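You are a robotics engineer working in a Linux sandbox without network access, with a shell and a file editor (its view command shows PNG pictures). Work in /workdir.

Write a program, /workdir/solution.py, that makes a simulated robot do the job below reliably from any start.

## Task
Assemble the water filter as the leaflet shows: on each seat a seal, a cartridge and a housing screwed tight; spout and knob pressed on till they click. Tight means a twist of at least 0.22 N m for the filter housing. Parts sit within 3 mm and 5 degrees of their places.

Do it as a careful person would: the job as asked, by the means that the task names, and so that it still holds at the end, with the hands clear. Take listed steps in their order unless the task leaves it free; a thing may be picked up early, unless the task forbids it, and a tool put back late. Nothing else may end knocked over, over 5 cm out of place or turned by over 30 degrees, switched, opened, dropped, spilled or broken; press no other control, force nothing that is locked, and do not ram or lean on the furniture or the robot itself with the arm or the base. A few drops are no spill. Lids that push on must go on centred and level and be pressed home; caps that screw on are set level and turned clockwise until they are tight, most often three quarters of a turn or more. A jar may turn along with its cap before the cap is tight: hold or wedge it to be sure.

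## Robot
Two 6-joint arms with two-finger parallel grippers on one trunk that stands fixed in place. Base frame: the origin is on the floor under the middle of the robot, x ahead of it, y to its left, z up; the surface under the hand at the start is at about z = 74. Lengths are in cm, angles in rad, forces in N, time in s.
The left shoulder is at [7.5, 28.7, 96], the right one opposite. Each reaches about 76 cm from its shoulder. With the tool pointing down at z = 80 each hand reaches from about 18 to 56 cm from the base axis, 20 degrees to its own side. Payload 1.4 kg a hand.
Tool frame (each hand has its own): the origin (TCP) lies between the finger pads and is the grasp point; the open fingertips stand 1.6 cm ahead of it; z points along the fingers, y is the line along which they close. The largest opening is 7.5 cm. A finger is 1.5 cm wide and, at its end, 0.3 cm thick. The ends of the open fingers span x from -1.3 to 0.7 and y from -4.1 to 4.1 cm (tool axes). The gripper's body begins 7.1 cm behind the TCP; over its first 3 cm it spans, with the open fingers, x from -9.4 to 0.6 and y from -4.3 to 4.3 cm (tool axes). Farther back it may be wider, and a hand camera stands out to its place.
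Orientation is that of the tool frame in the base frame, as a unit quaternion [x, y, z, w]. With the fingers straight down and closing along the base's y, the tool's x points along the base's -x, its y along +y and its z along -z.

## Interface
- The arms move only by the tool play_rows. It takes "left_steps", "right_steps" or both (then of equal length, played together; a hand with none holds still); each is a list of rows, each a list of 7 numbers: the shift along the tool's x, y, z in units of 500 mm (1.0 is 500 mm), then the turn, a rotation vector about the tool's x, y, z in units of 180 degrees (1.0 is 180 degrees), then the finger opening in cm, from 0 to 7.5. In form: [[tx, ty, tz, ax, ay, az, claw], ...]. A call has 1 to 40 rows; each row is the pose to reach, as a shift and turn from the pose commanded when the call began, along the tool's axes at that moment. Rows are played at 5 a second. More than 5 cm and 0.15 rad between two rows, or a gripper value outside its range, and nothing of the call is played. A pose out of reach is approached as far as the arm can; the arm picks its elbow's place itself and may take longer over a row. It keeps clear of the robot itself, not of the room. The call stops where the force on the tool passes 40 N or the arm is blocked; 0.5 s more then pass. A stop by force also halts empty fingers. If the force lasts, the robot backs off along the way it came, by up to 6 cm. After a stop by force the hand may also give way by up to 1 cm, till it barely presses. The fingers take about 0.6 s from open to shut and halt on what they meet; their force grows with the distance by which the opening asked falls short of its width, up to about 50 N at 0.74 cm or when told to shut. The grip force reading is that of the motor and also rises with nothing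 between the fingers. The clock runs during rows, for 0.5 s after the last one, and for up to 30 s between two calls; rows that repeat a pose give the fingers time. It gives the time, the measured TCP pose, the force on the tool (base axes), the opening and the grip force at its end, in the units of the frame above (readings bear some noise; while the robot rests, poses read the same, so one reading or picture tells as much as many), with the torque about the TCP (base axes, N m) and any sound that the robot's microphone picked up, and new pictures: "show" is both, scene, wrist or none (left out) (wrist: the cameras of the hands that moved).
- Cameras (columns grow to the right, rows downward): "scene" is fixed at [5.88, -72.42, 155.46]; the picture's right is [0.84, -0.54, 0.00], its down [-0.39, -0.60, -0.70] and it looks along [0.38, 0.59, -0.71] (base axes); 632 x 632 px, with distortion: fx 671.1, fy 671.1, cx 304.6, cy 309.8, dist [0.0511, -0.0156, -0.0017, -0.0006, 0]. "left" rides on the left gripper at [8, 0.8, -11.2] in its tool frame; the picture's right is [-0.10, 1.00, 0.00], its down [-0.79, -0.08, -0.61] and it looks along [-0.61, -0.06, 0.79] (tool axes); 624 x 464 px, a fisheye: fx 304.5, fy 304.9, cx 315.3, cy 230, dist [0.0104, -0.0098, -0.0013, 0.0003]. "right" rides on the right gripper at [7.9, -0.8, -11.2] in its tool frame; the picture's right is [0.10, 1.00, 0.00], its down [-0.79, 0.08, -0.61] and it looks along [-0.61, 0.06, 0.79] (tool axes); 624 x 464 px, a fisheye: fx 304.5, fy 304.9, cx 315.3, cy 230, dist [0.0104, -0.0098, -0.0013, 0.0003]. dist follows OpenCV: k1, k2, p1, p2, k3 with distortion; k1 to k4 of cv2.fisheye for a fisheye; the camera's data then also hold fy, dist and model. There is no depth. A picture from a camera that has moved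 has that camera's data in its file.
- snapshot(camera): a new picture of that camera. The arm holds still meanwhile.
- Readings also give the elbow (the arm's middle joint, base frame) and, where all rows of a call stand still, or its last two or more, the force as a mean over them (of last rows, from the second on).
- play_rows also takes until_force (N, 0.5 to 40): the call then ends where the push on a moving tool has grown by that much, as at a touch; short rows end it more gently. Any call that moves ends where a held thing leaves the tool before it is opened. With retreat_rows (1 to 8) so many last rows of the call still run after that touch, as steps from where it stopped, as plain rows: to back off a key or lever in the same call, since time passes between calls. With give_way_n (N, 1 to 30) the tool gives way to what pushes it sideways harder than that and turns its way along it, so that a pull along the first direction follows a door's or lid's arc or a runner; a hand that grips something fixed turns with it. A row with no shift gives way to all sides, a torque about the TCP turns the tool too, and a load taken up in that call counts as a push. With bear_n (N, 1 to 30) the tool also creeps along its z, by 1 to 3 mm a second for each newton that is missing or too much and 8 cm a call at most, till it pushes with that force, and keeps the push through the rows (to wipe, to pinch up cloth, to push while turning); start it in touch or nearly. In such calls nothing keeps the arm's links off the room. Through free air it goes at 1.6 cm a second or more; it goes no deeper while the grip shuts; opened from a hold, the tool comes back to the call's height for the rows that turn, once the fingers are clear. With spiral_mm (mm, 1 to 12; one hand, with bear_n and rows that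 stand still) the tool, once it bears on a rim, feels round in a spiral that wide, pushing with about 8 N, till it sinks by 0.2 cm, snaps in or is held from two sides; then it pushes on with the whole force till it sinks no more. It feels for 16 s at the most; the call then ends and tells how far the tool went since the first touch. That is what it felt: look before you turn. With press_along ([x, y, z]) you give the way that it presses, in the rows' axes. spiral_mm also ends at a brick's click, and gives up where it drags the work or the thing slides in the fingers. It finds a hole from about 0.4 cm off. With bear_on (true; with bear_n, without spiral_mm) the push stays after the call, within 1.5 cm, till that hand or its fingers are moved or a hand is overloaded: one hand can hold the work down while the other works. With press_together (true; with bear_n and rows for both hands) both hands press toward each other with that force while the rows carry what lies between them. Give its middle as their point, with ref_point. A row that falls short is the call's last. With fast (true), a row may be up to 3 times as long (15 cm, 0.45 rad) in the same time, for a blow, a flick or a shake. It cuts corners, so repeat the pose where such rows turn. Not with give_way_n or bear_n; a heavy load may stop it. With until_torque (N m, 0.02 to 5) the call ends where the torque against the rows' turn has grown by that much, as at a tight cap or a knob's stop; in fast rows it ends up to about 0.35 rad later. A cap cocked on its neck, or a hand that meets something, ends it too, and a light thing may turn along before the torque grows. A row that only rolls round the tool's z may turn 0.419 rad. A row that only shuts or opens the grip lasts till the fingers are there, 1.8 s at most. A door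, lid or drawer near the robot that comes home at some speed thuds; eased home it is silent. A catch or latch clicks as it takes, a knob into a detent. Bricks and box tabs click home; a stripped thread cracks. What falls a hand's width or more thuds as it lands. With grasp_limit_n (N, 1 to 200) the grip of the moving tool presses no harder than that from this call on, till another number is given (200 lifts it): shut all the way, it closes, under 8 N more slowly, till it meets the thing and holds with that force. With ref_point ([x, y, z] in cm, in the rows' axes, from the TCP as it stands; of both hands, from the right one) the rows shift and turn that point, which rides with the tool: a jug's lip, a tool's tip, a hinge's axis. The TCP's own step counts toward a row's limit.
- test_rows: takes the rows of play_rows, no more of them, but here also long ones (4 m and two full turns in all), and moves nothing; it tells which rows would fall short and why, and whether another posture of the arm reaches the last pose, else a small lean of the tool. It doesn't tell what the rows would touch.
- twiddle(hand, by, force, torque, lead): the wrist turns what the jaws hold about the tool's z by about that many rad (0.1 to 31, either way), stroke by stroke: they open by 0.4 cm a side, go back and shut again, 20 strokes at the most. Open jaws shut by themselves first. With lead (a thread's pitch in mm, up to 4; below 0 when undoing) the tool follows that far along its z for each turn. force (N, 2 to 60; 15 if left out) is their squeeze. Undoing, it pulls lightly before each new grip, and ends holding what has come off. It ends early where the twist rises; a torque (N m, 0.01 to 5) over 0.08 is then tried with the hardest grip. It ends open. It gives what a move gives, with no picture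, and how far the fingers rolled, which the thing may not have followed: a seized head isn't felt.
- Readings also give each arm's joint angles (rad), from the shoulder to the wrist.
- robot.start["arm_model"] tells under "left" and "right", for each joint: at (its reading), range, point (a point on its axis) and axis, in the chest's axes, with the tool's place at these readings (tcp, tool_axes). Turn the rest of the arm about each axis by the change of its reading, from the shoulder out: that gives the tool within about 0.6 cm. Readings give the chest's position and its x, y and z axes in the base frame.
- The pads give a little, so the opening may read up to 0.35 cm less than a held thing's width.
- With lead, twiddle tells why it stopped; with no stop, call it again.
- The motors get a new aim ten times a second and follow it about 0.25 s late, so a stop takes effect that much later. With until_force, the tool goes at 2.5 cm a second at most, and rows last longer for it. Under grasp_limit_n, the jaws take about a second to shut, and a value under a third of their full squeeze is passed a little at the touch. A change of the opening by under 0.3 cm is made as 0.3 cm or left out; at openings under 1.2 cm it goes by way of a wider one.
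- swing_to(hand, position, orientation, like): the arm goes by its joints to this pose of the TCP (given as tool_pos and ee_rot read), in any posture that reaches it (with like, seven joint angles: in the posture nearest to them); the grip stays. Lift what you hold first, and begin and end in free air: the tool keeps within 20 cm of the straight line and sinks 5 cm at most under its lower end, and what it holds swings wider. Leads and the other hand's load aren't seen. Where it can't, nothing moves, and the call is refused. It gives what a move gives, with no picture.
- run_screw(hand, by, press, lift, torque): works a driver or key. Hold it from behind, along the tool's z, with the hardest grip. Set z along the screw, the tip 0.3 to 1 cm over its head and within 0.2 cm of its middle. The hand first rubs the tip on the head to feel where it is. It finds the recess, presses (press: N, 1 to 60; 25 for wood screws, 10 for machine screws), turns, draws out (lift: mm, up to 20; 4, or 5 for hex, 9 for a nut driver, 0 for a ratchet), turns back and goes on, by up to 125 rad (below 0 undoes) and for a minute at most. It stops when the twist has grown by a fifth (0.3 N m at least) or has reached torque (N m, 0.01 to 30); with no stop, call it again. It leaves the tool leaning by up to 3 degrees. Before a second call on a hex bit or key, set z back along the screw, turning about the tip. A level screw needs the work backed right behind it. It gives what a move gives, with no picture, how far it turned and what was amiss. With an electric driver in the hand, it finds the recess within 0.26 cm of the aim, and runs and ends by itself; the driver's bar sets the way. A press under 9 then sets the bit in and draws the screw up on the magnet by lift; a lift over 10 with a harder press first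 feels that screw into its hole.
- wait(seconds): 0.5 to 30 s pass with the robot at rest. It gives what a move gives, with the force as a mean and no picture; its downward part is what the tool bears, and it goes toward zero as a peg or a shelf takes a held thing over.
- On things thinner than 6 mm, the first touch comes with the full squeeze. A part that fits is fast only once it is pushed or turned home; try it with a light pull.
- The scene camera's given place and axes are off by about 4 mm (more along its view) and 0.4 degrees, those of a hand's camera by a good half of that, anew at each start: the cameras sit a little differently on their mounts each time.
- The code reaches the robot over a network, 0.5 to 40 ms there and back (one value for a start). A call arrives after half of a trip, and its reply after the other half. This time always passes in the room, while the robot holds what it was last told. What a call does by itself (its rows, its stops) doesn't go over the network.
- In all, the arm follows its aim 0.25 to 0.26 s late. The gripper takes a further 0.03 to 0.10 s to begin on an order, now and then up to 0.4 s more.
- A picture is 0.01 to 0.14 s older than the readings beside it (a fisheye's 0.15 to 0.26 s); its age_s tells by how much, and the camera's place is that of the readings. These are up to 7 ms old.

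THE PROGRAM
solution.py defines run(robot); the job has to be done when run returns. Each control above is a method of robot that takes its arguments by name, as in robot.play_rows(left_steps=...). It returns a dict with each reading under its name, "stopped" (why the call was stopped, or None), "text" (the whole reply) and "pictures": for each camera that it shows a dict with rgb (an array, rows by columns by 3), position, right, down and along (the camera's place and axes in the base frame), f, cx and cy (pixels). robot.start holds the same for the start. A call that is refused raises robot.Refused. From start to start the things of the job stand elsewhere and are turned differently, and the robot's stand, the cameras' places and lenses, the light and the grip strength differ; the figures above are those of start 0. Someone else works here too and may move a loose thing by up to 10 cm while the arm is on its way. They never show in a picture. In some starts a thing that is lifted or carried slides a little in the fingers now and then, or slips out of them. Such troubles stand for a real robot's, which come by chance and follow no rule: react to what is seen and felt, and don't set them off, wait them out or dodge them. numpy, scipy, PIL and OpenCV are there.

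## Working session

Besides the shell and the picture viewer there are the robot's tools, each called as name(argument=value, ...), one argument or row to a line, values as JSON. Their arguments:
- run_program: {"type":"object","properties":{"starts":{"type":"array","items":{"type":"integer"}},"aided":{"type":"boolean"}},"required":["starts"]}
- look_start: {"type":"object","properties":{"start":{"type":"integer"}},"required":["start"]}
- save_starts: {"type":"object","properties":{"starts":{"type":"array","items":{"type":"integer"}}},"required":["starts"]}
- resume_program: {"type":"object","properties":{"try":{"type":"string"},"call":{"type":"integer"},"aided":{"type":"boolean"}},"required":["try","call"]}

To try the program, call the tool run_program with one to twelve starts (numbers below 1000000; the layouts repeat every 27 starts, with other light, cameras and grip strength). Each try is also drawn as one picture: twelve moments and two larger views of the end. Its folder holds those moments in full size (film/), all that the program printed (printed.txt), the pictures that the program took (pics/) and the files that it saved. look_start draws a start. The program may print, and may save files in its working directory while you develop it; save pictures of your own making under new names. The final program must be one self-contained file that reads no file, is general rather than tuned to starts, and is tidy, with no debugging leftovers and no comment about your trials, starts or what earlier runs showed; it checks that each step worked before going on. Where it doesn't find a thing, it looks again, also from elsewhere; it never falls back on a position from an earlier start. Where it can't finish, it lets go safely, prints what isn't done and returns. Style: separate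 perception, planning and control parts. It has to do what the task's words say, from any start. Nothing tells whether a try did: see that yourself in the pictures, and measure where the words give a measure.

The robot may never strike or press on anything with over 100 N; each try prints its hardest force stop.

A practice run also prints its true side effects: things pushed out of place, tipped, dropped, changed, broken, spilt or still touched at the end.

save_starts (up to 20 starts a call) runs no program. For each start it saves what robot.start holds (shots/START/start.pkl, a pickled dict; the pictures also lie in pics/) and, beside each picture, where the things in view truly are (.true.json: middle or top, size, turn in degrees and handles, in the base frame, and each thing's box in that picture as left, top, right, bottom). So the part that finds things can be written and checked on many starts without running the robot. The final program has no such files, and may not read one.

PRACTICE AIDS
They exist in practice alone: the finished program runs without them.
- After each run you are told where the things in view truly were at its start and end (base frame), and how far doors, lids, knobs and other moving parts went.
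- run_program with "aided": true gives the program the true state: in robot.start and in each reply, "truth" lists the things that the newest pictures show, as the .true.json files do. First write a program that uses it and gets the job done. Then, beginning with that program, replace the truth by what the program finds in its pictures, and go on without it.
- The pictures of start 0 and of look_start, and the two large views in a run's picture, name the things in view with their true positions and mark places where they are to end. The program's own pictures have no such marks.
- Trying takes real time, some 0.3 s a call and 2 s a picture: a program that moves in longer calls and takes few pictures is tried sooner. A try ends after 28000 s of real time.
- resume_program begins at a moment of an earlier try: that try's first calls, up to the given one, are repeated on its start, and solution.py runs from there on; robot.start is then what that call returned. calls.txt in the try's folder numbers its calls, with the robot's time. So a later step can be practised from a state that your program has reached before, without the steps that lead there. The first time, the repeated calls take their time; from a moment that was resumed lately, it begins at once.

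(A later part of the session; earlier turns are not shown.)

```bash
cd /workdir && cat src/h_control* src/i_skills*
```

```text
# ======================================================================================
# Control: the motions of one arm
# ======================================================================================

class Arm:
    """Moves an arm by its joint angles. Poses are true ones, as far as the arm's model knows them."""

    SHAKE = 2.2 * DEAD_BAND * [1, 1, -1, 1, 1, 1]

    def __init__(self, robot, side):
        self.robot, self.side, self.reading = robot, side, robot.start
        self.model = ArmModel(robot.start, side)
        self.aim, self.opening = self.joints, WIDEST
        self.load, self.grip = None, None       # the thing in the hand, and its pose in the tool's frame
        self.held_width, self.open_width = None, None
        self.clicks = 0

    @property
    def joints(self):
        return self.model.motor_state(self.reading)

    @property
    def tool(self):
        return self.model.tool(self.joints)

    @property
    def command(self):
        return self.model.tool(self.aim)

    @property
    def holds(self):
        return abs(self.reading[self.side + "_opening"] - self.held_width) < 0.3

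    @property
    def twist(self):
        """The torque about the upright with which the work resists a clockwise turn (N m)."""
        return self.reading[self.side + "_ft_torque"][2]

    @property
    def load_balls(self):
        if self.load is None:
            return NO_LOAD
        return np.c_[apply(self.grip, self.load.kind.balls[:, :3]), self.load.kind.balls[:, 3]]

    @property
    def grasp(self):
        return grasps([(inv(self.grip), self.held_width, self.open_width, 0.0)])

    def play(self, path, opening=None, may_stop=False, show="none", **options):
        """Plays a list of postures and tells why that ended early, if it may and did."""
        self.opening = self.opening if opening is None else float(opening)
        for first in range(0, len(path), 40):
            part = np.array(path[first:first + 40])
            moves = inv(self.model.nominal.tool(self.aim)) @ self.model.nominal.tool(part)
            rows = np.c_[moves[:, :3, 3] / 50, rotvec(moves[:, :3, :3]) / np.pi, np.full(len(part), self.opening)]
            try:
                self.reading = self.robot.play_rows(**{self.side + "_steps": rows.tolist()}, **options,
                                                    show=show if first + 40 >= len(path) else "none")
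            except self.robot.Refused as refusal:
                raise Mishap(f"a move was refused: {refusal}") from None
            self.clicks += any(sound in str(self.reading.get("heard")) for sound in ("snap", "click"))
            stop = self.reading["stopped"] or ("out of reach" if "out of reach" in self.reading["text"] else None)
            self.aim = self.joints if stop else part[-1]
            if stop and not may_stop:
                raise Mishap(f"the {self.side} arm stopped: {stop}")
            if stop:
                return stop
        return None

    def line(self, *tools, step=2.0):
        """The postures that lead straight from pose to pose."""
        poses = []
        for a, b in itertools.pairwise((self.command,) + tools):
            distance, angle = gap(a, b)
            poses += list(between(a, b, int(max(distance / step, angle / 0.1)) + 1))
        path, margin = self.model.solve(np.array(poses))
        if margin.min() < min(self.model.solve(self.command)[1], 0) - 0.02:
            raise Mishap(f"a pose is beyond the {self.side} arm's reach")
        return list(path)

    def shaken(self, path):
        """A path followed by a fading shake, which frees the joints from their friction."""
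        end = path[-1] if path else self.aim
        return path + [end + self.SHAKE * (1 - i / 6) * (-1) ** i for i in range(6)] + [end, end]

    def settle(self, path, **options):
        """Comes to rest in free air, exactly at the end of a path."""
        self.play(self.shaken(path), **options)
        self.aim = self.joints

    def reach(self, *tools, step=1.2, **options):
        """Goes straight through poses and makes sure that nothing kept the hand from the last."""
        self.play(self.shaken(self.line(*tools, step=step)), **options)
        if gap(self.tool, tools[-1])[0] > 0.9:
            raise Mishap(f"something is in the way of the {self.side} hand")
        self.aim = self.joints

    def slide(self, *tools, step=0.4):
        """Goes through poses in light touch with something; a tremble keeps the joints from sticking."""
        path = self.line(*tools, step=step)
        self.play([q + 0.6 * self.SHAKE * (-1) ** i for i, q in enumerate(path)] + path[-1:] * 2)

    def shut(self, width, squeeze):
        """Grips something of a known width."""
        self.held_width, self.open_width = width, self.opening
        self.play([self.aim] * 2, 0, grasp_limit_n=squeeze)
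        if not self.holds:
            raise Mishap(f"the {self.side} hand missed its grip")

    def release(self):
        """Takes the strain off what is gripped and opens the fingers."""
        if abs(self.joints - self.aim).max() > 1.5 * DEG:
            self.play(paced(self.model, [self.aim, self.joints]), may_stop=True)
        self.play([self.aim] * 2, self.open_width, may_stop=True)
        self.load = None

    def withdraw(self, tool):
        """Goes straight to a pose to get clear, as far as the arm's reach allows."""
        path, margin = self.model.solve(between(self.command, tool, int(gap(self.command, tool)[0] / 1.5) + 2))
        path = list(path[:max(np.cumprod(margin > -0.02).sum(), 1)])
        self.play(path + path[-1:], may_stop=True)

    def press(self, force, point):
        """Builds up a force on a point and takes it back at once."""
        q, model = self.joints, self.model
        lever = model.nominal.tool(q)[:3, 3] + point - model.tool(q)[:3, 3]
        push = model.nominal.jacobian(q, lever)[:3].T @ force / STIFFNESS
        ramp = paced(model, [self.aim, q + push], 1.8, 0.06)
        if len(ramp) > 19:
            ramp = paced(model, [self.aim, q + push], 3.5, 0.12)
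        self.play(ramp + ramp[::-1] + [q], may_stop=True)


# ======================================================================================
# Control: travelling and looking
# ======================================================================================

class Rig:
    """The two arms and the cameras. One arm works at a time, while the other waits at its side."""

    def __init__(self, robot):
        self.robot, self.world = robot, World()
        self.arms = {side: Arm(robot, side) for side in SIDES}
        self.models = {side: arm.model for side, arm in self.arms.items()}
        self.eyes = Eyes(robot.start, self.models)

    @property
    def busy(self):
        """The arm that moved last."""
        return max(self.arms.values(), key=lambda arm: arm.reading["time"])

    def mate(self, arm):
        return next(other for other in self.arms.values() if other is not arm)

    def obstacles(self, arm):
        mate = self.mate(arm)
        return self.world.solids(arm.load) + arm_solids(mate.model, mate.joints)

    def route(self, arm, tool):
        goal, margin = arm.model.solve(tool)
        if margin < -0.02:
            raise Mishap(f"a pose is beyond the {arm.side} arm's reach")
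        opening = arm.held_width if arm.load else arm.opening
        return paced(arm.model, plan_transit(arm.model, arm.aim, goal, opening, arm.load_balls, self.obstacles(arm)))

    def park(self, arm):
        if gap(arm.tool, parking(arm.side))[0] > 3:
            arm.play(self.route(arm, parking(arm.side)))

    def travel(self, arm, tool, opening=None):
        """Takes a hand to a pose, sets its fingers there and gives its camera's view."""
        self.park(self.mate(arm))
        path = self.route(arm, tool)
        if opening is not None and opening != arm.opening:
            arm.play(path)
            path = []
        arm.settle(path, opening=opening, show="wrist")
        return self.look(arm)

    def look(self, arm):
        """The view in an arm's latest picture. A part in the hand is measured in it, and masked."""
        view = self.eyes.view(arm.side, arm.reading["pictures"][arm.side], arm.reading)
        if arm.load:
            if not arm.holds:
                raise Mishap(f"the {arm.load.kind.name} has slipped from the hand")
            arm.grip = fit_held(self.world, view, arm.load, arm.grip)
            arm.load.pose = view.tool @ arm.grip
            view.cover([solid.surface(0.15) for solid in arm.load.solids])
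        return view

    def views(self, arm, target, subject=None, like=None, opening=None, distance=12.0):
        """Views of a point from up to three places, with the arm near the tool pose `like`."""
        self.park(self.mate(arm))
        posture = arm.aim if like is None else arm.model.solve(like)[0]
        screens = [solid for thing in self.world.all(LOOSE, FITTED) if thing not in (subject, self.world.base)
                   for solid in thing.solids]
        eyes = []
        for _ in range(3):
            price, tool = plan_view(arm.model, target, distance, posture, self.obstacles(arm), screens,
                                    arm.load_balls, eyes)
            if not np.isfinite(price):
                raise Mishap(f"the {arm.side} hand finds no place to look from")
            view = self.travel(arm, tool, opening)
            eyes.append(view.eye)
            yield view

    def tour(self, shift=(0, 0, 0)):
        """Views of the whole table from both hands and, last, from the scene camera."""
        views = []
        for arm in self.arms.values():
            views += [self.travel(arm, tool, WIDEST) for tool in survey_poses(arm.model, shift)]
        self.park(self.busy)
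        picture = self.robot.snapshot(camera="scene")["pictures"]["scene"]
        return views + [self.eyes.view("scene", picture, self.busy.reading)]

    def survey(self):
        """Finds the filter base, calibrates the arms on it and charts the table."""
        start = self.robot.start
        views = [self.eyes.view(side, start["pictures"][side], start) for side in SIDES]
        for shift in SURVEY_SHIFTS:
            *more, scene = self.tour(shift)
            views += more
            if sight := first_sight(self.models, views, scene):
                break
        else:
            raise Mishap("the filter base was not found")
        self.world.place_base(calibrate(list(self.models.values()), *sight))
        aim_scene(scene, self.world.base.pose)
        for view in views:
            view.camera = self.models[view.side].camera(view.joints)
        chart = chart_of(self.world, views + [scene])
        complete(self.world, chart)
        map_table(self.world, chart)

    def search(self, kind):
        """Looks for things of a kind round where they were last, then over the whole table."""
        world, known = self.world, len(self.world.all(LOOSE, kind=kind))
        for thing in world.all(LOST, kind=kind):
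            arm = self.arms[SIDES[int(thing.centre[1] < 0)]]
            for view in itertools.islice(self.views(arm, thing.centre, distance=20), 2):
                review(world, view)
                if len(world.all(LOOSE, kind=kind)) > known:
                    return
        for shift in SURVEY_SHIFTS[::-1]:
            views = self.tour(shift)
            aim_scene(views[-1], world.base.pose, world.blockers(world.base))
            complete(world, chart_of(world, views))
            if len(world.all(LOOSE, kind=kind)) > known:
                return


# ======================================================================================
# Control: handling the parts
# ======================================================================================

SEATED = 0.55                       # a part that stands no higher than this over its rest is on its site
SEARCH_RADII = (0.55, 0.85, 1.15, 0.7)
SEARCH_PATH = np.vstack([0 * X, spokes(18), spokes(18)[:4], 0 * X])
TIGHT = 0.5                         # N m: over twice what is asked, and half of what drags the base along
PRESS_FORCES = (22, 28, 34)


def take_hold(arm, tool, width, squeeze):
    """Goes in from before a part and grips it; comes out again if that fails."""
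    arm.open_width = arm.opening
    try:
        arm.reach(backed(tool, STANDOFF - 1), tool)
        arm.shut(width, squeeze)
    except Mishap:
        let_go(arm)
        raise


def let_go(arm):
    arm.release()
    arm.withdraw(backed(arm.command))


def pick_up(rig, leg, view):
    """Takes a part that a view has just shown, after a last look from close by."""
    arm, thing, world = rig.arms[leg.side], leg.thing, rig.world
    grasp = inv(thing.pose) @ leg.take
    seen = follow(world, view, thing)
    thing.pose = thing.pose if seen is None else seen
    view = rig.travel(arm, backed(thing.pose @ grasp))
    near = follow(world, view, thing)
    if near is None and (seen is None or share_in_view(view, thing, world.blockers(thing)) > 0.4):
        thing.state = LOST
        raise Mishap(f"the {thing.kind.name} is not where it was")
    if near is not None:
        before, thing.pose = thing.centre, near
        if norm(thing.centre - before) > 1.5:
            raise Mishap(f"the {thing.kind.name} has moved")
    take_hold(arm, thing.pose @ grasp, leg.width, thing.kind.squeeze)
    arm.load, arm.grip, thing.state = thing, inv(grasp), HELD
    arm.settle(arm.line(shifted(arm.command, leg.lift * Z), step=1.2), show="wrist")
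    rig.look(arm)


def set_down(rig, arm, leg):
    """Leaves the held part on the table."""
    thing, place = arm.load, leg.leave @ arm.grip
    rig.travel(arm, shifted(leg.leave, LIFT * Z))
    tool = place @ inv(arm.grip)
    arm.play(arm.shaken(arm.line(shifted(tool, 1.5 * Z), shifted(tool, -0.35 * Z), step=0.7)))
    thing.pose, thing.state = place, LOOSE
    let_go(arm)


def base_nearby(rig, arm, base):
    """The filter base as the hand sees it from close by; an earlier sighting where too little of it shows."""
    view = rig.look(arm)
    seen = sight_base(rig.world, view, base)
    if seen is None and share_in_view(view, rig.world.base, rig.world.blockers(rig.world.base)) < 0.4:
        return base
    if seen is None or gap(seen, base)[0] > 1.2:
        raise Mishap("the filter base has moved")
    return seen


def steer(rig, arm, base, goal):
    """Brings the held part by sight to a goal that is given for a pose of the base; gives that pose."""
    for _ in range(3):
        arm.reach(goal(base), show="wrist")
        base = base_nearby(rig, arm, base)
        if norm((arm.tool @ arm.grip - goal(base) @ arm.grip)[:3, 3]) < 0.22:
            break
    return base


def hook_seal(rig, arm, leg, base):
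    """Hooks the held seal's far side over its neck and draws it in, so that it can drop."""
    def goal(pull, height, base):
        return hooking(leg.leave, arm.grip, leg.stop.site.pose(base, NECK_TOP), pull, height)

    rig.travel(arm, goal(-0.4, 2.4, base))
    base = steer(rig, arm, base_nearby(rig, arm, base), partial(goal, -0.4, 0.35))
    arm.play(arm.shaken(arm.line(goal(0.3, 0.03, base), step=0.2)))


def insert(rig, arm, leg, base):
    """Lowers the held part over its peg or neck till it rests; on a rim it feels round for the way."""
    site = leg.stop.site

    def goal(height, base):
        return aligned(leg.leave, arm.grip, site.pose(base, height))

    def offset():
        return (arm.tool @ arm.grip - site.pose(base, 0))[:3, 3] @ base[:3, :3]

    rig.travel(arm, goal(site.entry + 1.5, base))
    base, above = base_nearby(rig, arm, base), site.entry + 0.5
    if site.kind is HOUSING:
        arm.reach(goal(above, base), goal(site.entry - 1.5, base))
        above = site.rest + 1.1
    base = steer(rig, arm, base, partial(goal, above))
    arm.play(arm.shaken(arm.line(goal(site.rest - 0.3, base), step=0.4)))
    if offset()[2] < site.rest + SEATED and site.kind is not HOUSING:
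        return
    for radius in SEARCH_RADII:
        arm.slide(*shifted(goal(offset()[2] - 0.6, base), radius * SEARCH_PATH))
        there = shifted(goal(site.rest - 0.3, base), base[:3, :2] @ offset()[:2])
        arm.play(arm.shaken(arm.line(there, step=0.4)))
        if offset()[2] < site.rest + SEATED:
            return
    raise Mishap(f"the {site.kind.name} does not go on")


def put_on(rig, arm, leg, base):
    """Leaves the held part on its site."""
    site, thing = leg.stop.site, arm.load
    try:
        (hook_seal if site.kind is SEAL else insert)(rig, arm, leg, base)
    except Mishap:
        rise = site.entry + 2 - (inv(base) @ arm.tool @ arm.grip)[2, 3]
        if rise > 0 and arm.holds:
            arm.withdraw(shifted(arm.tool, rise * Z))
        raise
    turn = heading((inv(base) @ thing.pose)[:3, 0])
    thing.pose = site.pose(rig.world.base.pose, site.rest) @ pose(rz(turn))
    thing.state, site.thing = FITTED, thing
    let_go(arm)


def inspect(rig, arm, site, like=None, opening=None):
    """The pose of a site's part in the frame of the filter base, and that of the base as the hand sees it."""
    world, thing = rig.world, site.thing
    for view in rig.views(arm, thing.centre, thing, like, opening, distance=10):
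        base = sight_base(world, view)
        if base is not None and (seated := fit_seated(world, view, site, base)) is not None:
            return seated, base
    thing.state, known = LOST, list(world.things)
    rig.search(thing.kind)
    found = [other for other in world.all(LOOSE, kind=thing.kind) if other not in known]
    if any(norm((other.centre - thing.centre)[:2]) > 2 for other in found):
        site.thing = None
        raise Mishap(f"the {thing.kind.name} has left its site")
    world.things = [other for other in world.things if other is not thing and other not in found] + [thing]
    thing.state = FITTED
    raise Mishap(f"the {thing.kind.name} is not to be seen on its site")


def take_back(rig, site, seated):
    """Counts a site's part as loose again."""
    thing, site.thing = site.thing, None
    thing.pose, thing.state = rig.world.base.pose @ seated, LOOSE
    raise Mishap(f"the {thing.kind.name} sits badly")


def confirm_seated(rig, arm, site, like=None, opening=None):
    """Makes sure that a part is down on its site, and notes how it is turned there."""
    seated, base = inspect(rig, arm, site, like, opening)
    if seated[2, 3] > site.rest + SEATED + 0.15 * (site.kind is HOUSING):
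        take_back(rig, site, seated)
    site.thing.pose = site.pose(rig.world.base.pose, seated[2, 3]) @ pose(rz(heading(seated[:3, 0])))
    return base


def settle_seal(rig, arm, site):
    """Sees to it that a seal lies flat round its neck. If not, it is pushed in and drawn down by turns."""
    push = None
    for _ in range(8):
        seated, base = inspect(rig, arm, site)
        offset, tilt = (seated[:3, 3] - site.spot) * [1, 1, 0], seated[:3, 2] * [1, 1, 0]
        if seated[2, 3] < site.rest + 0.25 and norm(offset) < 0.35 and norm(tilt) < 5 * DEG:
            return
        push = norm(offset) > 0.5 if push is None else not push
        low_side = unit(base[:3, :3] @ (offset + 2 * tilt) * [1, 1, 0])
        side, stations = (low_side, PUSH_IN) if push else (-low_side, DRAW_DOWN)
        price, tools = plan_touch(arm.model, site.pose(base, DECK)[:3, 3], side, stations, rig.world.solids(site.thing))
        if np.isfinite(price):
            rig.travel(arm, tools[0], opening=0)
            arm.reach(tools[1])
            arm.slide(*tools[2:-1], step=0.2)
            arm.withdraw(tools[-1])
    take_back(rig, site, seated)


def best_stroke(rig, thing, angle):
    strokes = [plan_stroke(model, thing, angle, rig.world.solids(thing)) for model in rig.models.values()]
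    if not any(strokes):
        raise Mishap(f"neither hand can get at the {thing.kind.name}")
    return min(filter(None, strokes), key=lambda stroke: stroke.price)


def begin_stroke(rig, stroke, base, squeeze):
    """Grips a part on its site at the start of a stroke; gives the stroke's poses and the base's."""
    arm, tools = rig.arms[stroke.side], inv(rig.world.base.pose) @ stroke.tools
    rig.travel(arm, backed(base @ tools[0]))
    base = base_nearby(rig, arm, base)
    take_hold(arm, base @ tools[0], stroke.width, squeeze)
    return base @ tools, base


def turn_once(arm, path):
    """Turns the gripped housing through a stroke or till it is tight; gives the rest of the stroke."""
    stop = arm.play(path[1:] + path[-1:], may_stop=True, until_torque=0.3)
    if stop and "torque" not in stop:
        raise Mishap(f"the {arm.side} arm stopped: {stop}")
    rest = path[1 + np.argmin(norm(path - arm.joints)):] if stop else []
    while rest and arm.twist < TIGHT:
        arm.play([rest.pop(0)] * 2)
    return rest


def screw_tight(rig, arm, site):
    """Turns a housing clockwise, stroke by stroke, till it is down on its seal and tight."""
    thing = site.thing
    stroke = best_stroke(rig, thing, -2 * np.pi)
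    arm, squeeze = rig.arms[stroke.side], 30
    base = confirm_seated(rig, arm, site, stroke.tools[0], stroke.opening)
    tools, _ = begin_stroke(rig, stroke, base, squeeze)
    try:
        sunk = site.rest - (inv(rig.world.base.pose) @ thing.pose)[2, 3]
        if sunk > 0.3:      # it may have dropped past the start of its thread
            arm.slide(shifted(tools[0], (sunk + 0.6) * Z), shifted(tools[0], (sunk - 0.2) * Z), step=0.15)
            arm.release()
            arm.settle(arm.line(tools[0]))
            arm.shut(stroke.width, squeeze)
        path = list(arm.model.solve(tools)[0])
        for _ in range(int(9 * np.pi / stroke.angle) + 2):
            done = len(path) - len(turn_once(arm, path))
            if arm.twist >= TIGHT:
                break
            squeeze = min(squeeze + 4 * (arm.twist > 0.3), 42)
            arm.release()
            arm.settle(path[:done - 1][::-1])
            arm.shut(stroke.width, squeeze)
        else:
            raise Mishap("the housing does not get tight")
    finally:
        let_go(arm)
    thing.pose = site.pose(rig.world.base.pose, HOUSING_HOME)
    if inspect(rig, arm, site)[0][2, 3] > HOUSING_HOME + 0.35:
        raise Mishap("the housing binds before it is home")


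def press_home(rig, arm, site):
    """Presses the knob or the spout on till it clicks; the spout is swung to its place before that."""
    thing = site.thing
    for _ in range(8):
        stroke = best_stroke(rig, thing, swivel(rig.world, thing))
        arm = rig.arms[stroke.side]
        base = confirm_seated(rig, arm, site, stroke.tools[0], stroke.opening)
        angle = swivel(rig.world, thing)
        stroke = plan_stroke(arm.model, thing, angle, rig.world.solids(thing))
        if stroke is None:
            continue
        tools, base = begin_stroke(rig, stroke, base, 200)
        clicks = arm.clicks
        try:
            if angle:
                arm.play(arm.shaken(list(arm.model.solve(tools[1:])[0])))
                thing.pose = stroke.tools[-1] @ inv(stroke.tools[0]) @ thing.pose
            if abs(angle) < 12 * DEG and abs(swivel(rig.world, thing)) < 2 * DEG:
                for force in PRESS_FORCES:
                    arm.press(-force * base[:3, 2], site.pose(base, site.rest + 1)[:3, 3])
                    if arm.clicks > clicks:
                        return
                raise Mishap(f"the {thing.kind.name} does not click")
        finally:
            let_go(arm)
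    raise Mishap(f"the {thing.kind.name} does not come round to its place")
```

```bash
cd /workdir && cat src/j_task* src/e_plan* src/f_paths*
```

```text
# ======================================================================================
# The task
# ======================================================================================

ATTEMPTS = 7
FINISHES = {SEAL: settle_seal, HOUSING: screw_tight, KNOB: press_home, SPOUT: press_home}


def choose_leg(rig, site):
    """The best way to bring any loose part of the right kind to a site."""
    world = rig.world
    for searched in (False, True):
        legs = [plan_leg(world, rig.models, thing, site) for thing in world.all(LOOSE, kind=site.kind)]
        legs = legs if any(legs) else [plan_rescue(world, rig.models, thing) for thing in world.all(LOOSE, kind=site.kind)]
        if any(legs):
            return min(filter(None, legs), key=lambda leg: leg.price)
        if not searched and world.lacks(site.kind):
            rig.search(site.kind)
    raise Mishap(f"no {site.kind.name} was found within reach")


def choose_rescue(rig):
    """The best way to take up any part that is hemmed in, or None."""
    things = [thing for thing in rig.world.all(LOOSE) if thing.kind.grasps and hemmed_in(rig.world, rig.models, thing)]
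    legs = [plan_rescue(rig.world, rig.models, thing) for thing in things]
    return min(filter(None, legs), key=lambda leg: leg.price, default=None)


def fetch(rig, choose):
    """Takes a chosen part in hand, after checking from above that all is still in its place."""
    leg = choose()
    for _ in range(4):
        if leg is None:
            return
        arm, place = rig.arms[leg.side], leg.thing.centre
        view = next(rig.views(arm, place, leg.thing, backed(leg.take), leg.opening))
        if review(rig.world, view):
            leg = choose()
        if leg and leg.side == arm.side and leg.opening == arm.opening and norm(leg.thing.centre - place) < 4:
            return pick_up(rig, leg, view)
    raise Mishap("things do not stay in their places")


def deliver(rig, arm, site, direct):
    """Takes the held part to its site, or to a place on the table where it can be taken in a better way."""
    world, thing = rig.world, arm.load
    for _ in range(4):
        leg = site and plan_leg(world, rig.models, thing, site, arm.side, arm.grasp, direct)
        leg = leg or plan_rest(world, rig.models, arm.side, thing, arm.grasp)
        grip, goal = arm.grip, leg.leave @ arm.grip
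        for view in rig.views(arm, goal[:3, 3], like=leg.leave):
            changed = review(world, view)
            base = sight_base(world, view) if leg.stop.site else world.base.pose
            if base is not None:
                break
        else:
            raise Mishap("the filter base is not in sight")
        distance, angle = gap(grip, arm.grip)
        if not changed and distance < 0.6 and angle < 8 * DEG:
            leg.leave = goal @ inv(arm.grip)
            return put_on(rig, arm, leg, base) if leg.stop.site else set_down(rig, arm, leg)
    raise Mishap("things do not stay in their places")


def holder(rig):
    """The arm that holds a part, if any. A part that has slipped out is noted as lost."""
    for arm in rig.arms.values():
        if arm.load and arm.holds:
            return arm
        if arm.load:
            arm.load.pose = arm.tool @ arm.grip
            arm.load.pose[2, 3], arm.load.state = TABLE, LOST
            arm.load = None
    return None


def fit(rig, site):
    """Fits one part and tells whether that worked."""
    failures = 0
    for attempt in range(ATTEMPTS):
        try:
            for _ in range(4):
                if site.thing is None:
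                    if not holder(rig):
                        fetch(rig, partial(choose_leg, rig, site))
                        failures = 0
                    deliver(rig, holder(rig), site, direct=failures < 2)
            if site.thing is None:
                raise Mishap(f"the {site.kind.name} finds no way to its site")
            FINISHES.get(site.kind, confirm_seated)(rig, rig.busy, site)
            return True
        except Mishap as mishap:
            print(f"{site.name}, attempt {attempt + 1}: {mishap}")
            failures += 1
    return False


def empty_hands(rig):
    for _ in range(3):
        try:
            if arm := holder(rig):
                deliver(rig, arm, None, direct=False)
        except Mishap as mishap:
            print(f"setting a part aside: {mishap}")


def bring_forward(rig):
    """Lays those parts out in the open that could not be taken well when their turn comes."""
    for _ in range(ATTEMPTS):
        try:
            fetch(rig, partial(choose_rescue, rig))
            if not holder(rig):
                return
        except Mishap as mishap:
            print(f"bringing a part forward: {mishap}")
        empty_hands(rig)


def farthest_first(world, sites):
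    """Sites in such an order that no part is carried over those that have been fitted."""
    places = [thing.centre for thing in world.all(LOOSE) if any(thing.kind is site.kind for site in sites)]
    source = np.mean(places, 0) if places else world.base.centre
    return sorted(sites, key=lambda site: -norm(site.pose(world.base.pose, 0)[:3, 3] - source))


def assemble(rig, sites, done):
    """Follows the leaflet. The middle housing goes first, while there is room to turn it."""
    seals, cartridges, housings = sites[:3], sites[3:6], sites[6:9]
    bring_forward(rig)
    for step in (seals, cartridges, housings[1:2], housings[::2], sites[9:10], sites[10:]):
        for site in farthest_first(rig.world, step):
            inside = [other for other in seals + cartridges if site in housings and (other.spot == site.spot).all()]
            if done.issuperset(inside) and fit(rig, site):
                done.add(site)
            empty_hands(rig)


def run(robot):
    rig, sites, done = Rig(robot), [Site(*row) for row in SITES], set()
    try:
        rig.survey()
        assemble(rig, sites, done)
        for arm in rig.arms.values():
            rig.park(arm)
    except Mishap as mishap:
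        print(f"stopped: {mishap}")
    missing = [site.name for site in sites if site not in done]
    print("Not done: " + ", ".join(missing) if missing else "The water filter is assembled.")


# ======================================================================================
# Planning: grasps, and the way of a part to its site
# ======================================================================================

def finger_balls():
    """Balls that fill one finger: centre, radius and the room that each should have."""
    rows = []
    for z, near, far, thick, count in ((1.45, 0.5, -0.5, 0.3, 3), (0.7, 0.55, -1.1, 0.42, 3), (0, 0.6, -1.6, 0.55, 4),
                                       (-0.7, 0.65, -2.0, 0.65, 4), (-1.4, 0.65, -2.4, 0.75, 4),
                                       (-2.4, 0.6, -3.1, 1.15, 4), (-3.6, 0.5, -4.1, 1.6, 4),
                                       (-4.8, 0.3, -5.6, 2.0, 4), (-6, 0.1, -7.8, 2.4, 5)):
        rows += [[x, 0.08 + thick / 2, z, thick / 2, 0.4 + 0.1 * (1.45 - z)] for x in np.linspace(near, far, count)]
    return np.array(rows)


FINGER = finger_balls()
PALM = np.vstack([balls(1.6, box_corners((-7.8, -4.4, -0.9), (-3, 0, 3), (-8.6,))),
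                  balls(3.3, box_corners((-4.4,), (0,), (-12, -16))),
                  balls(1.0, box_corners((0, 2.2, 4.4, 6.6), (0,), (-12.4,)))])
CAMERA = balls(0.65, box_corners((-0.5, 0.5), (-0.5, 0.5), (-0.3, -1.55)))
LINKS = ((2, balls(4.0, np.linspace([6, 0, 6], [20, 0, 6], 3))), (3, balls(4.5, 0 * X)), (4, balls(3.8, [0 * X, 5 * X])))
NO_LOAD = np.zeros((0, 4))
STANDOFF, LIFT = 4.5, 4.0
RELAY = 2.0       # the price of setting a part down and taking it anew


def backed(tool, distance=STANDOFF):
    return tool @ pose(p=-distance * Z)


def arm_balls(model, q, opening, load=NO_LOAD):
    """Centres of the balls that fill an arm at each of many postures, their radii and the room they want."""
    frames = model.frames(q)
    half = np.broadcast_to(opening, q.shape[:-1])[..., None, None] / 2
    fingers = [apply(frames[-1], (FINGER[:, :3] + half * Y) * [1, side, 1]) for side in (1, -1)]
    others = [(frames[-1], np.vstack([PALM, load])), (frames[-1] @ model.mount, CAMERA)]
    others += [(frames[j], link) for j, link in LINKS]
    radii = np.concatenate([FINGER[:, 3]] * 2 + [link[:, 3] for _, link in others])
    room = np.r_[FINGER[:, 4], FINGER[:, 4], np.full(len(radii) - 2 * len(FINGER), 1.6)]
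    return np.concatenate(fingers + [apply(T, link[:, :3]) for T, link in others], -2), radii, room


def reach_price(model, poses):
    """What it costs to work near the arm's limits; the last axis but two lists poses that go together."""
    q, margin = model.solve(poses)
    folded = ((q[..., 3] > -22 * DEG) & (abs(q[..., 5]) > 80 * DEG)).any(-1)      # the wrist follows poorly there
    return np.where(margin.min(-1) > 0.06, (np.maximum(0.3 - margin.min(-1), 0) / 0.22) ** 2 + 1.5 * folded, np.inf)


def room_price(model, poses, opening, solids, slack=0.0):
    """What it costs to work close to other things."""
    points, radii, room = arm_balls(model, model.solve(poses)[0], opening[:, None])
    share = np.minimum((clearance(points, radii, solids, 1.6) + slack) / room, 1)
    worst = share.min((-1, -2))
    return np.where(worst > 0.1, 2 * (1 - worst) ** 2 + (1 - share[:, 0]).sum(-1) / 20, np.inf)


def work_prices(model, tools, opening, prices, solids, stations, slack=0.0):
    """Adds the prices of reach and of room for tool poses; `stations` gives the poses that go with each."""
    prices = np.array(np.broadcast_to(prices, tools.shape[:-2]), float)
    opening = np.broadcast_to(opening, prices.shape)
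    open_ = np.isfinite(prices)
    prices[open_] += reach_price(model, stations(tools[open_]))
    if solids is not None:
        which = np.argwhere(np.isfinite(prices))
        for batch in np.array_split(which, 1 + len(which) // 150):
            at = tuple(batch.T)
            prices[at] += room_price(model, stations(tools[at]), opening[at], solids, slack)
    return prices


@dataclass(eq=False)
class Stop:
    """Poses in which a part may be taken or left, the price of each, and how far it is lifted there."""
    poses: np.ndarray
    price: object = 0.0
    lift: float = LIFT
    slack: float = 0.0        # by this much the fingers may crowd their surround
    site: Site = None

    def passes(self, tools):
        """The poses that a grasp passes: at the part, backed off from it and lifted with it."""
        return np.stack([tools, backed(tools, 1.2), backed(tools), shifted(tools, self.lift / 2 * Z),
                         shifted(tools, self.lift * Z)], -3)

    def rate(self, model, kind, grasps, solids):
        """For each grasp the best tool pose here and its price. Without solids only the reach counts."""
        poses = (self.poses[:, None] @ pose(ROUND)).reshape(-1, 4, 4) if kind.round else self.poses
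        holds = grasps.poses
        if self.site and kind is SEAL:
            holds = np.array([hooking(hold, inv(hold), pose(), 0, 0.3) for hold in holds])
        tools = poses @ holds[:, None]
        askew, dip, camera_on_top = abs(tools[..., 2, 1]), -tools[..., 2, 2], tools[..., 2, 0] > 0.2
        prices = np.where((dip > -0.02) & (askew < 0.65), self.price + grasps.price[:, None] + 1.5 * askew ** 2, np.inf)
        if self.site:
            out_of_sight = angle_between(inv(grasps.poses @ model.mount)[:, None, :3, 3], Z) > 38 * DEG
            prices = np.where(camera_on_top | out_of_sight, np.inf, prices + 9 * np.maximum(0.6 - dip, 0))
        prices = work_prices(model, tools, grasps.opening[:, None], prices, solids, self.passes, self.slack)
        best = np.arange(len(tools)), prices.argmin(1)
        return tools[best], prices[best]


def site_stop(world, site):
    if site.kind is SEAL:
        return Stop(site.pose(world.base.pose, NECK_TOP)[None], lift=2.5, slack=0.2, site=site)
    T, lift = site.pose(world.base.pose, site.rest), site.entry - site.rest + 1.5
    if site.kind.round:
        return Stop(T[None], lift=lift, site=site)
    yaw = heading(T[:3, 0]) + np.radians(np.arange(-180, 180, 10))
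    swivel = abs(wrap(yaw) - heading(T[:3, 0]))
    prices = np.where(abs(wrap(yaw)) < 140 * DEG, 0.3 * swivel, np.inf)
    return Stop(pose(rz(yaw), T[:3, 3]), prices, lift, site=site)


def spare_spots(world, solids, count=16):
    """Well spread points of the table with room round them, near enough to one of the arms."""
    points = world.table[(world.table[:, 0] > 27) & (norm(abs(world.table[:, :2]) - [6, 29]) < 56)]
    room = np.min([clearance(points + height * Z, 0, solids[len(FURNITURE):], 12) for height in (1, 6)], 0)
    spots = []
    while len(spots) < count and room.max(initial=0) > 4.5:
        best = np.argmax(room - 0.06 * abs(points[:, 1]))
        if room[best] > 4.5:
            spots.append(points[best])
        room[norm(points - points[best]) < 7] = 0
    return spots


def table_stops(world, kind, solids, may_lie):
    """All the ways in which a part may be left on the table."""
    stops = []
    for spot, rest in itertools.product(spare_spots(world, solids), kind.rests):
        standing = rest[2, 2] > 0.9
        rest = shifted(rest, 0.4 * (kind is SEAL) * Z - apply(rest, kind.centre) * [1, 1, 0])
        for T in pose(ROUND[:1] if standing else ROUND[::2], spot) @ rest:
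            room = clearance(apply(T, kind.balls[:, :3]), kind.balls[:, 3], solids[1:], 4).min()
            if room > 1.5 and (standing or may_lie):
                price = 0.2 * (4 - room) + 0.6 * (not standing) + 2 * (kind is SEAL)
                stops.append(Stop(T[None], price, slack=0.1))
    return stops


@dataclass
class Leg:
    """One carry: who takes the part how, and where it goes."""
    price: float
    side: str
    thing: Thing
    width: float
    opening: float
    take: np.ndarray          # the tool's poses
    leave: np.ndarray
    lift: float
    stop: Stop


def cheapest_route(costs):
    """From costs by arm, stop and grasp: the price and the legs (arm, grasp, from, to) from stop 0 to stop 1."""
    value = np.full(costs.shape[1], np.inf)
    value[1] = 0
    for _ in range(4):
        leave = costs + value[:, None]
        take = costs + leave.min(1)[:, None]
        value[2:] = take.min((0, 2))[2:] + RELAY
    legs, here = [], 0
    while here != 1 and len(legs) < 4:
        arm, grasp = np.unravel_index(take[:, here].argmin(), take[:, here].shape)
        legs.append((arm, grasp, here, leave[arm, :, grasp].argmin()))
        here = legs[-1][-1]
    return take[:, 0].min(), legs


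def plan_leg(world, models, thing, site, holder=None, grasp=None, direct=True):
    """The first leg of a part's cheapest way to its site, or None. A holder and its grasp may be given."""
    kind, solids = thing.kind, world.solids(thing)
    grasps = kind.grasps if holder is None else grasp + kind.grasps
    goal = site_stop(world, site)
    lift = goal.lift + 1 if norm((thing.pose - site.pose(world.base.pose, 0))[:2, 3]) < 2 else LIFT
    stops = [Stop(thing.pose[None], lift=lift, slack=0.2), goal]
    rated, exact = {}, set()

    def costs():
        for a, s in itertools.product(range(2), range(len(stops))):
            if (a, s) not in rated:
                rated[a, s] = stops[s].rate(models[SIDES[a]], kind, grasps, None)
        table = np.array([[rated[a, s][1] for s in range(len(stops))] for a in range(2)])
        if holder is not None:
            table[:, 0], table[SIDES.index(holder), 0, 0] = np.inf, 0
            table[SIDES.index(holder), 1, 0] += 0 if direct else 20
        return table

    while True:
        price, legs = cheapest_route(costs())
        rough = {(a, s) for a, _, *ends in legs for s in ends} - exact
        if np.isfinite(price) and rough:
            for a, s in rough:
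                rated[a, s] = stops[s].rate(models[SIDES[a]], kind, grasps, solids)
            exact |= rough
        elif price > RELAY + 0.5 and len(stops) == 2 and (spare := table_stops(world, kind, solids, kind in (HOUSING, SPOUT))):
            stops += spare
        elif np.isfinite(price):
            a, g, _, s = legs[0]
            return Leg(price, SIDES[a], thing, grasps.width[g], grasps.opening[g], rated[a, 0][0][g], rated[a, s][0][g],
                       lift, stops[s])
        else:
            return None


def plan_take(models, thing, solids, grasps):
    """The best way to take a part up, wherever it is to go; its price may be infinite."""
    legs = []
    for side, model in models.items():
        tools, prices = Stop(thing.pose[None], slack=0.2).rate(model, thing.kind, grasps, solids)
        g = prices.argmin()
        legs.append(Leg(prices[g], side, thing, grasps.width[g], grasps.opening[g], tools[g], None, LIFT, None))
    return min(legs, key=lambda leg: leg.price)


def plan_rescue(world, models, thing):
    """The way to take up a part that is hard to get at, or None."""
    leg = plan_take(models, thing, world.solids(thing), thing.kind.far or thing.kind.grasps)
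    return leg if np.isfinite(leg.price) else None


def hemmed_in(world, models, thing):
    """Whether a part is out of the usual reach, or would be much harder to take once the filter has grown."""
    now, later = [plan_take(models, thing, world.solids(thing) + more, thing.kind.grasps).price
                  for more in ([], world.coming(thing.kind))]
    return np.isinf(later) or later > now + 1.5


def plan_rest(world, models, side, thing, grasp):
    """The leg that takes a held part to a free place on the table where it is easy to take again."""
    kind, legs = thing.kind, []
    solids = world.solids(thing) + world.coming(kind)
    for stop in table_stops(world, kind, solids, may_lie=True):
        (tool,), (price,) = stop.rate(models[side], kind, grasp, solids)
        legs.append(Leg(price, side, thing, grasp.width[0], grasp.opening[0], None, tool, LIFT, stop))
    legs = sorted((leg for leg in legs if np.isfinite(leg.price)), key=lambda leg: leg.price)[:8]
    if not legs:
        raise Mishap(f"there is no place to leave the {kind.name}")
    return min(legs, key=lambda leg: leg.price + min(
        plan_take(models, Thing(kind, leg.leave @ inv(grasp.poses[0])), solids, kind.grasps).price, 20))


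# ======================================================================================
# Planning: where to look from, how to get there and how to turn a part on its site
# ======================================================================================

VIEW_TURNS = (ROUND[:, None, None] @ ry(-np.radians([0, 15, 30, 45, 58]))[:, None] @ DOWN
              @ rz(np.radians([0, -45, 45, -90, 90]))).reshape(-1, 3, 3)
EXITS = box_corners((0, 5), (0, 4, 9, 15, 24), (0, 8, 18))      # back along the fingers, up, in toward the shoulder
CRUISE = TABLE + 11.5     # no loose thing is as tall as this, seen or not
STROKE_STEP = 5 * DEG
# The fingertips' way at a seal that hangs on its neck: distances from the axis and heights over the deck.
PUSH_IN = ((4.7, 4), (4.7, 0.3), (2.7, 0.3), (3.3, 0.5), (3.3, 4))
DRAW_DOWN = ((1.95, 5), (1.95, 2.7), (1.95, 1.45), (2.8, 1.25), (2.55, 0.5), (2.7, 4))
SURVEY = (((24, 12, 110), 5, 34), ((39, 16, 102), -8, 30), ((42, 44, 104), -62, 38), ((22, 38, 110), -12, 44))
SURVEY_SHIFTS = ((0, 0, 0), (-2, -5, 3))


def viewpoint(eye, bearing, dip):
    """The pose of a hand's camera that looks down by an angle; its pictures are upside down."""
    return pose(rz(bearing) @ ry(dip) @ np.array([Y, Z, X]).T, eye)


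def survey_poses(model, shift):
    """Tool poses from which a hand's camera sees the table; SURVEY lists the left one's eye, bearing and dip."""
    hand = HANDS[model.side]
    return [viewpoint(np.add(eye, shift) * [1, hand, 1], hand * bearing * DEG, dip * DEG) @ inv(model.mount)
            for eye, bearing, dip in SURVEY]


def parking(side):
    return pose(DOWN, [25, 45 * HANDS[side], 98])


def plan_view(model, target, distance, like, solids, screens, load=NO_LOAD, unlike=()):
    """The price and the tool's pose for a clear look at a point: near one posture, and away from earlier eyes."""
    tools = np.concatenate([backed(pose(VIEW_TURNS, target), distance * k) for k in (1, 1.4)])
    prices = reach_price(model, tools[:, None])
    tools, prices = tools[np.isfinite(prices)], prices[np.isfinite(prices)]
    if not len(tools):
        return np.inf, None
    q, eyes = model.solve(tools)[0], (tools @ model.mount)[:, :3, 3]
    points, radii, _ = arm_balls(model, q, WIDEST, load)
    room = clearance(points, radii, solids, 3).min(1)
    low = np.maximum(CRUISE - (points[..., 2] - radii).min(1), 0)
    marks = target + 2 * np.vstack([spokes(4), Z])
    rays = marks[:, None] + np.linspace(0.1, 0.8, 12)[:, None] * (eyes[:, None, None] - marks[:, None])
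    screened = (clearance(rays, 0, screens, 0.1).min(-1) < 0).mean(-1)
    sight = eyes - target
    prices += (np.where(room > 1, 3 - room, np.inf) + 0.3 * low + 4 * screened + 0.05 * norm(sight)
               + 5 * np.maximum(0.62 - unit(sight)[:, 2], 0) + 0.6 * norm(q - like))
    for eye in unlike:
        prices += 5 * np.maximum(1 - angle_between(sight, eye - target) / (45 * DEG), 0)
    return prices.min(), tools[prices.argmin()]


def sweep_prices(model, starts, ends, opening, load, solids):
    """For straight moves of the joints: the price of each, and the least room on it."""
    q = starts[:, None] + np.linspace(0, 1, 15)[:, None] * (ends - starts)[:, None]
    points, radii, _ = arm_balls(model, q, opening, load)
    room = clearance(points, radii, solids, 3)
    steps = np.diff(points, axis=1)
    crowded = 30 * (1 - np.minimum(room[:, 1:], room[:, :-1]) / 3) ** 2
    low = 3 * np.clip((CRUISE - (points[:, 1:, :, 2] + points[:, :-1, :, 2]) / 2 + radii) / 3, 0, 1)
    prices = norm(steps).mean(-1) + (norm(steps) * crowded).max(-1) + (norm(steps[..., :2]) * low).max(-1)
    return prices.sum(1), room.min((1, 2))


def exits(model, q):
    """Postures that lead up and out of the clutter round a posture."""
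    tool = model.tool(q)
    inward = unit((model.true.origin - tool[:3, 3]) * [1, 1, 0])
    postures, margin = model.solve(shifted(tool, EXITS[1:] @ [-tool[:3, 2], Z, inward]))
    raised = q - np.outer([0, 0.2, 0.45], np.eye(6)[1])
    return np.vstack([raised, postures[margin > 0.05]])


def plan_transit(model, start, goal, opening, load, solids):
    """Postures that lead from one posture to another, above and round all that is known."""
    sweep = partial(sweep_prices, model, opening=opening, load=load, solids=solids)
    ways = [exits(model, end) for end in (start, goal)]
    (out, out_room), (into, in_room) = [sweep(np.tile(way[0], (len(way), 1)), way) for way in ways]
    if in_room[0] < -0.5:
        raise Mishap("there is no room for the hand")
    places = [model.tool(way)[:, :3, 3] for way in ways]
    bounds = out[:, None] + into + 0.8 * norm(places[0][:, None] - places[1])
    order = np.argsort(bounds, None)
    best, least = None, np.inf
    for batch in np.array_split(order, 1 + len(order) // 30):
        i, j = np.unravel_index(batch, bounds.shape)
        if bounds[i[0], j[0]] > least:
            break
        prices, room = sweep(ways[0][i], ways[1][j])
        room = np.min([room, out_room[i], in_room[j]], 0)
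        prices = np.where(room > min(0.4, out_room[0], in_room[0]) - 0.4, prices + out[i] + into[j], np.inf)
        if prices.min() < least:
            best, least = (i[prices.argmin()], j[prices.argmin()]), prices.min()
    if best is None:
        raise Mishap("there is no free way for the arm")
    return [start] + [ways[k][i] for k, i in enumerate(best) if i] + [goal]


def paced(model, postures, step=4.0, turn=0.135):
    """Rows that lead through postures, slowing down at each."""
    rows = []
    for a, b in itertools.pairwise(postures):
        fine = np.linspace(0, 1, 41)
        tools = model.nominal.tool(a + fine[:, None] * (b - a))
        moves = inv(tools[:-1]) @ tools[1:]
        effort = np.maximum(norm(moves[:, :3, 3]) / step, norm(rotvec(moves[:, :3, :3])) / turn)
        effort = np.r_[0, np.cumsum(np.maximum(effort, abs(b - a).max() / 40 / 0.2) + 1e-6)]
        pace = np.r_[0.5, np.ones(int(effort[-1])), 0.5]
        rows += list(a + np.interp(np.cumsum(pace) / pace.sum() * effort[-1], effort, fine)[:, None] * (b - a))
    return rows


def aligned(tool, grip, goal):
    """The pose near a tool's pose that puts the held part's axis and origin on those of a goal."""
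    held = tool @ grip
    tool = turned(tool, turn_onto(held[:3, 2], goal[:3, 2]), held[:3, 3])
    return shifted(tool, goal[:3, 3] - held[:3, 3])


def hooking(tool, grip, neck_top, pull, height):
    """The tool's pose with a seal's far side hanging over a neck, pulled toward the fingers by some way."""
    held = tool @ grip
    out = tool[:3, 1] * np.sign(tool[:3, 1] @ (tool[:3, 3] - held[:3, 3]))
    out, up = unit(out * [1, 1, 0]), neck_top[:3, 2]
    tool = aligned(tool, grip, pose(turn_onto(Z, unit(up - 0.19 * out)), neck_top[:3, 3] + pull * out))
    lowest = np.vstack([apply(tool, box_corners((-0.65, 0.65), (0,), (1.6,))), (tool @ grip)[:3, 3] + 2.6 * out + 0.5 * up])
    return shifted(tool, (height - ((lowest - neck_top[:3, 3]) @ up).min()) * up)


@dataclass
class Stroke:
    """One turn of a part on its site, from gripping it to letting go."""
    price: float
    side: str
    angle: float
    tools: np.ndarray
    width: float
    opening: float


def plan_stroke(model, thing, angle, solids):
    """A stroke that turns a part about its axis by as much of an angle as the arm can, or None."""
    grasps, way = thing.kind.turning, np.copysign(STROKE_STEP, angle)
    tools = thing.pose @ pose(rz(np.arange(72) * way))[:, None] @ grasps.poses
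    prices = work_prices(model, tools, grasps.opening, grasps.price, solids, lambda T: T[:, None])
    ends = prices + work_prices(model, tools, grasps.opening, np.where(np.isfinite(prices), 0, np.inf), solids,
                                lambda T: np.stack([backed(T, STANDOFF / 2), backed(T)], 1))
    starts = ends.copy()
    if thing.kind is SPOUT:
        starts[np.cos(np.arange(72) * way) < -0.1] = np.inf
    wanted = min(int(np.ceil(abs(angle) / STROKE_STEP)), 44)
    best, worst = None, prices
    for steps in range(wanted + 1):
        worst = np.maximum(worst, np.roll(prices, -steps, 0))
        total = worst + (starts + np.roll(ends, -steps, 0)) / 4 + 4 * np.log((wanted + 0.2) / (steps + 0.2))
        i, g = np.unravel_index(total.argmin(), total.shape)
        if total[i, g] < (best.price if best else np.inf) and (steps or not wanted):
            size = min(abs(angle), steps * STROKE_STEP)
            turns = i * way + np.linspace(0, np.sign(angle) * size, int(np.ceil(size / 0.125)) + 1)
            best = Stroke(total[i, g], model.side, size, thing.pose @ pose(rz(turns)) @ grasps.poses[g],
                          grasps.width[g], grasps.opening[g])
    return best


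def swivel(world, thing):
    """The turn that points a part along the filter base, by way of the side that is away from the robot."""
    return 0.0 if thing.kind.round else heading(world.base.pose[:3, 0]) - heading(thing.pose[:3, 0])


def plan_touch(model, seat, side, stations, solids):
    """The price and the poses that lead the shut fingertips through stations on one side of a seat."""
    turns = rz(heading(side)) @ ROUND[:, None] @ ry(-np.radians([0, 10, 20, 30, 38, 45, 52])) @ DOWN
    turns = turns.reshape(-1, 3, 3)
    tips = seat + (abs(side @ turns) @ [0.65, 0.4, 0])[:, None] * side + 0.65 * abs(turns[:, 2, :1]) * Z
    tools, shifts = backed(pose(turns, tips), 1.6), np.array(stations) @ [side, Z]
    prices = 2 * (1 - abs(side @ turns)[:, 1]) - turns[:, 2, 0]
    prices = work_prices(model, tools, 0, prices, solids, lambda T: shifted(T[:, None], shifts[[-2, 0, 1, -1]]), 0.1)
    return prices.min(), shifted(tools[prices.argmin()], shifts)
```

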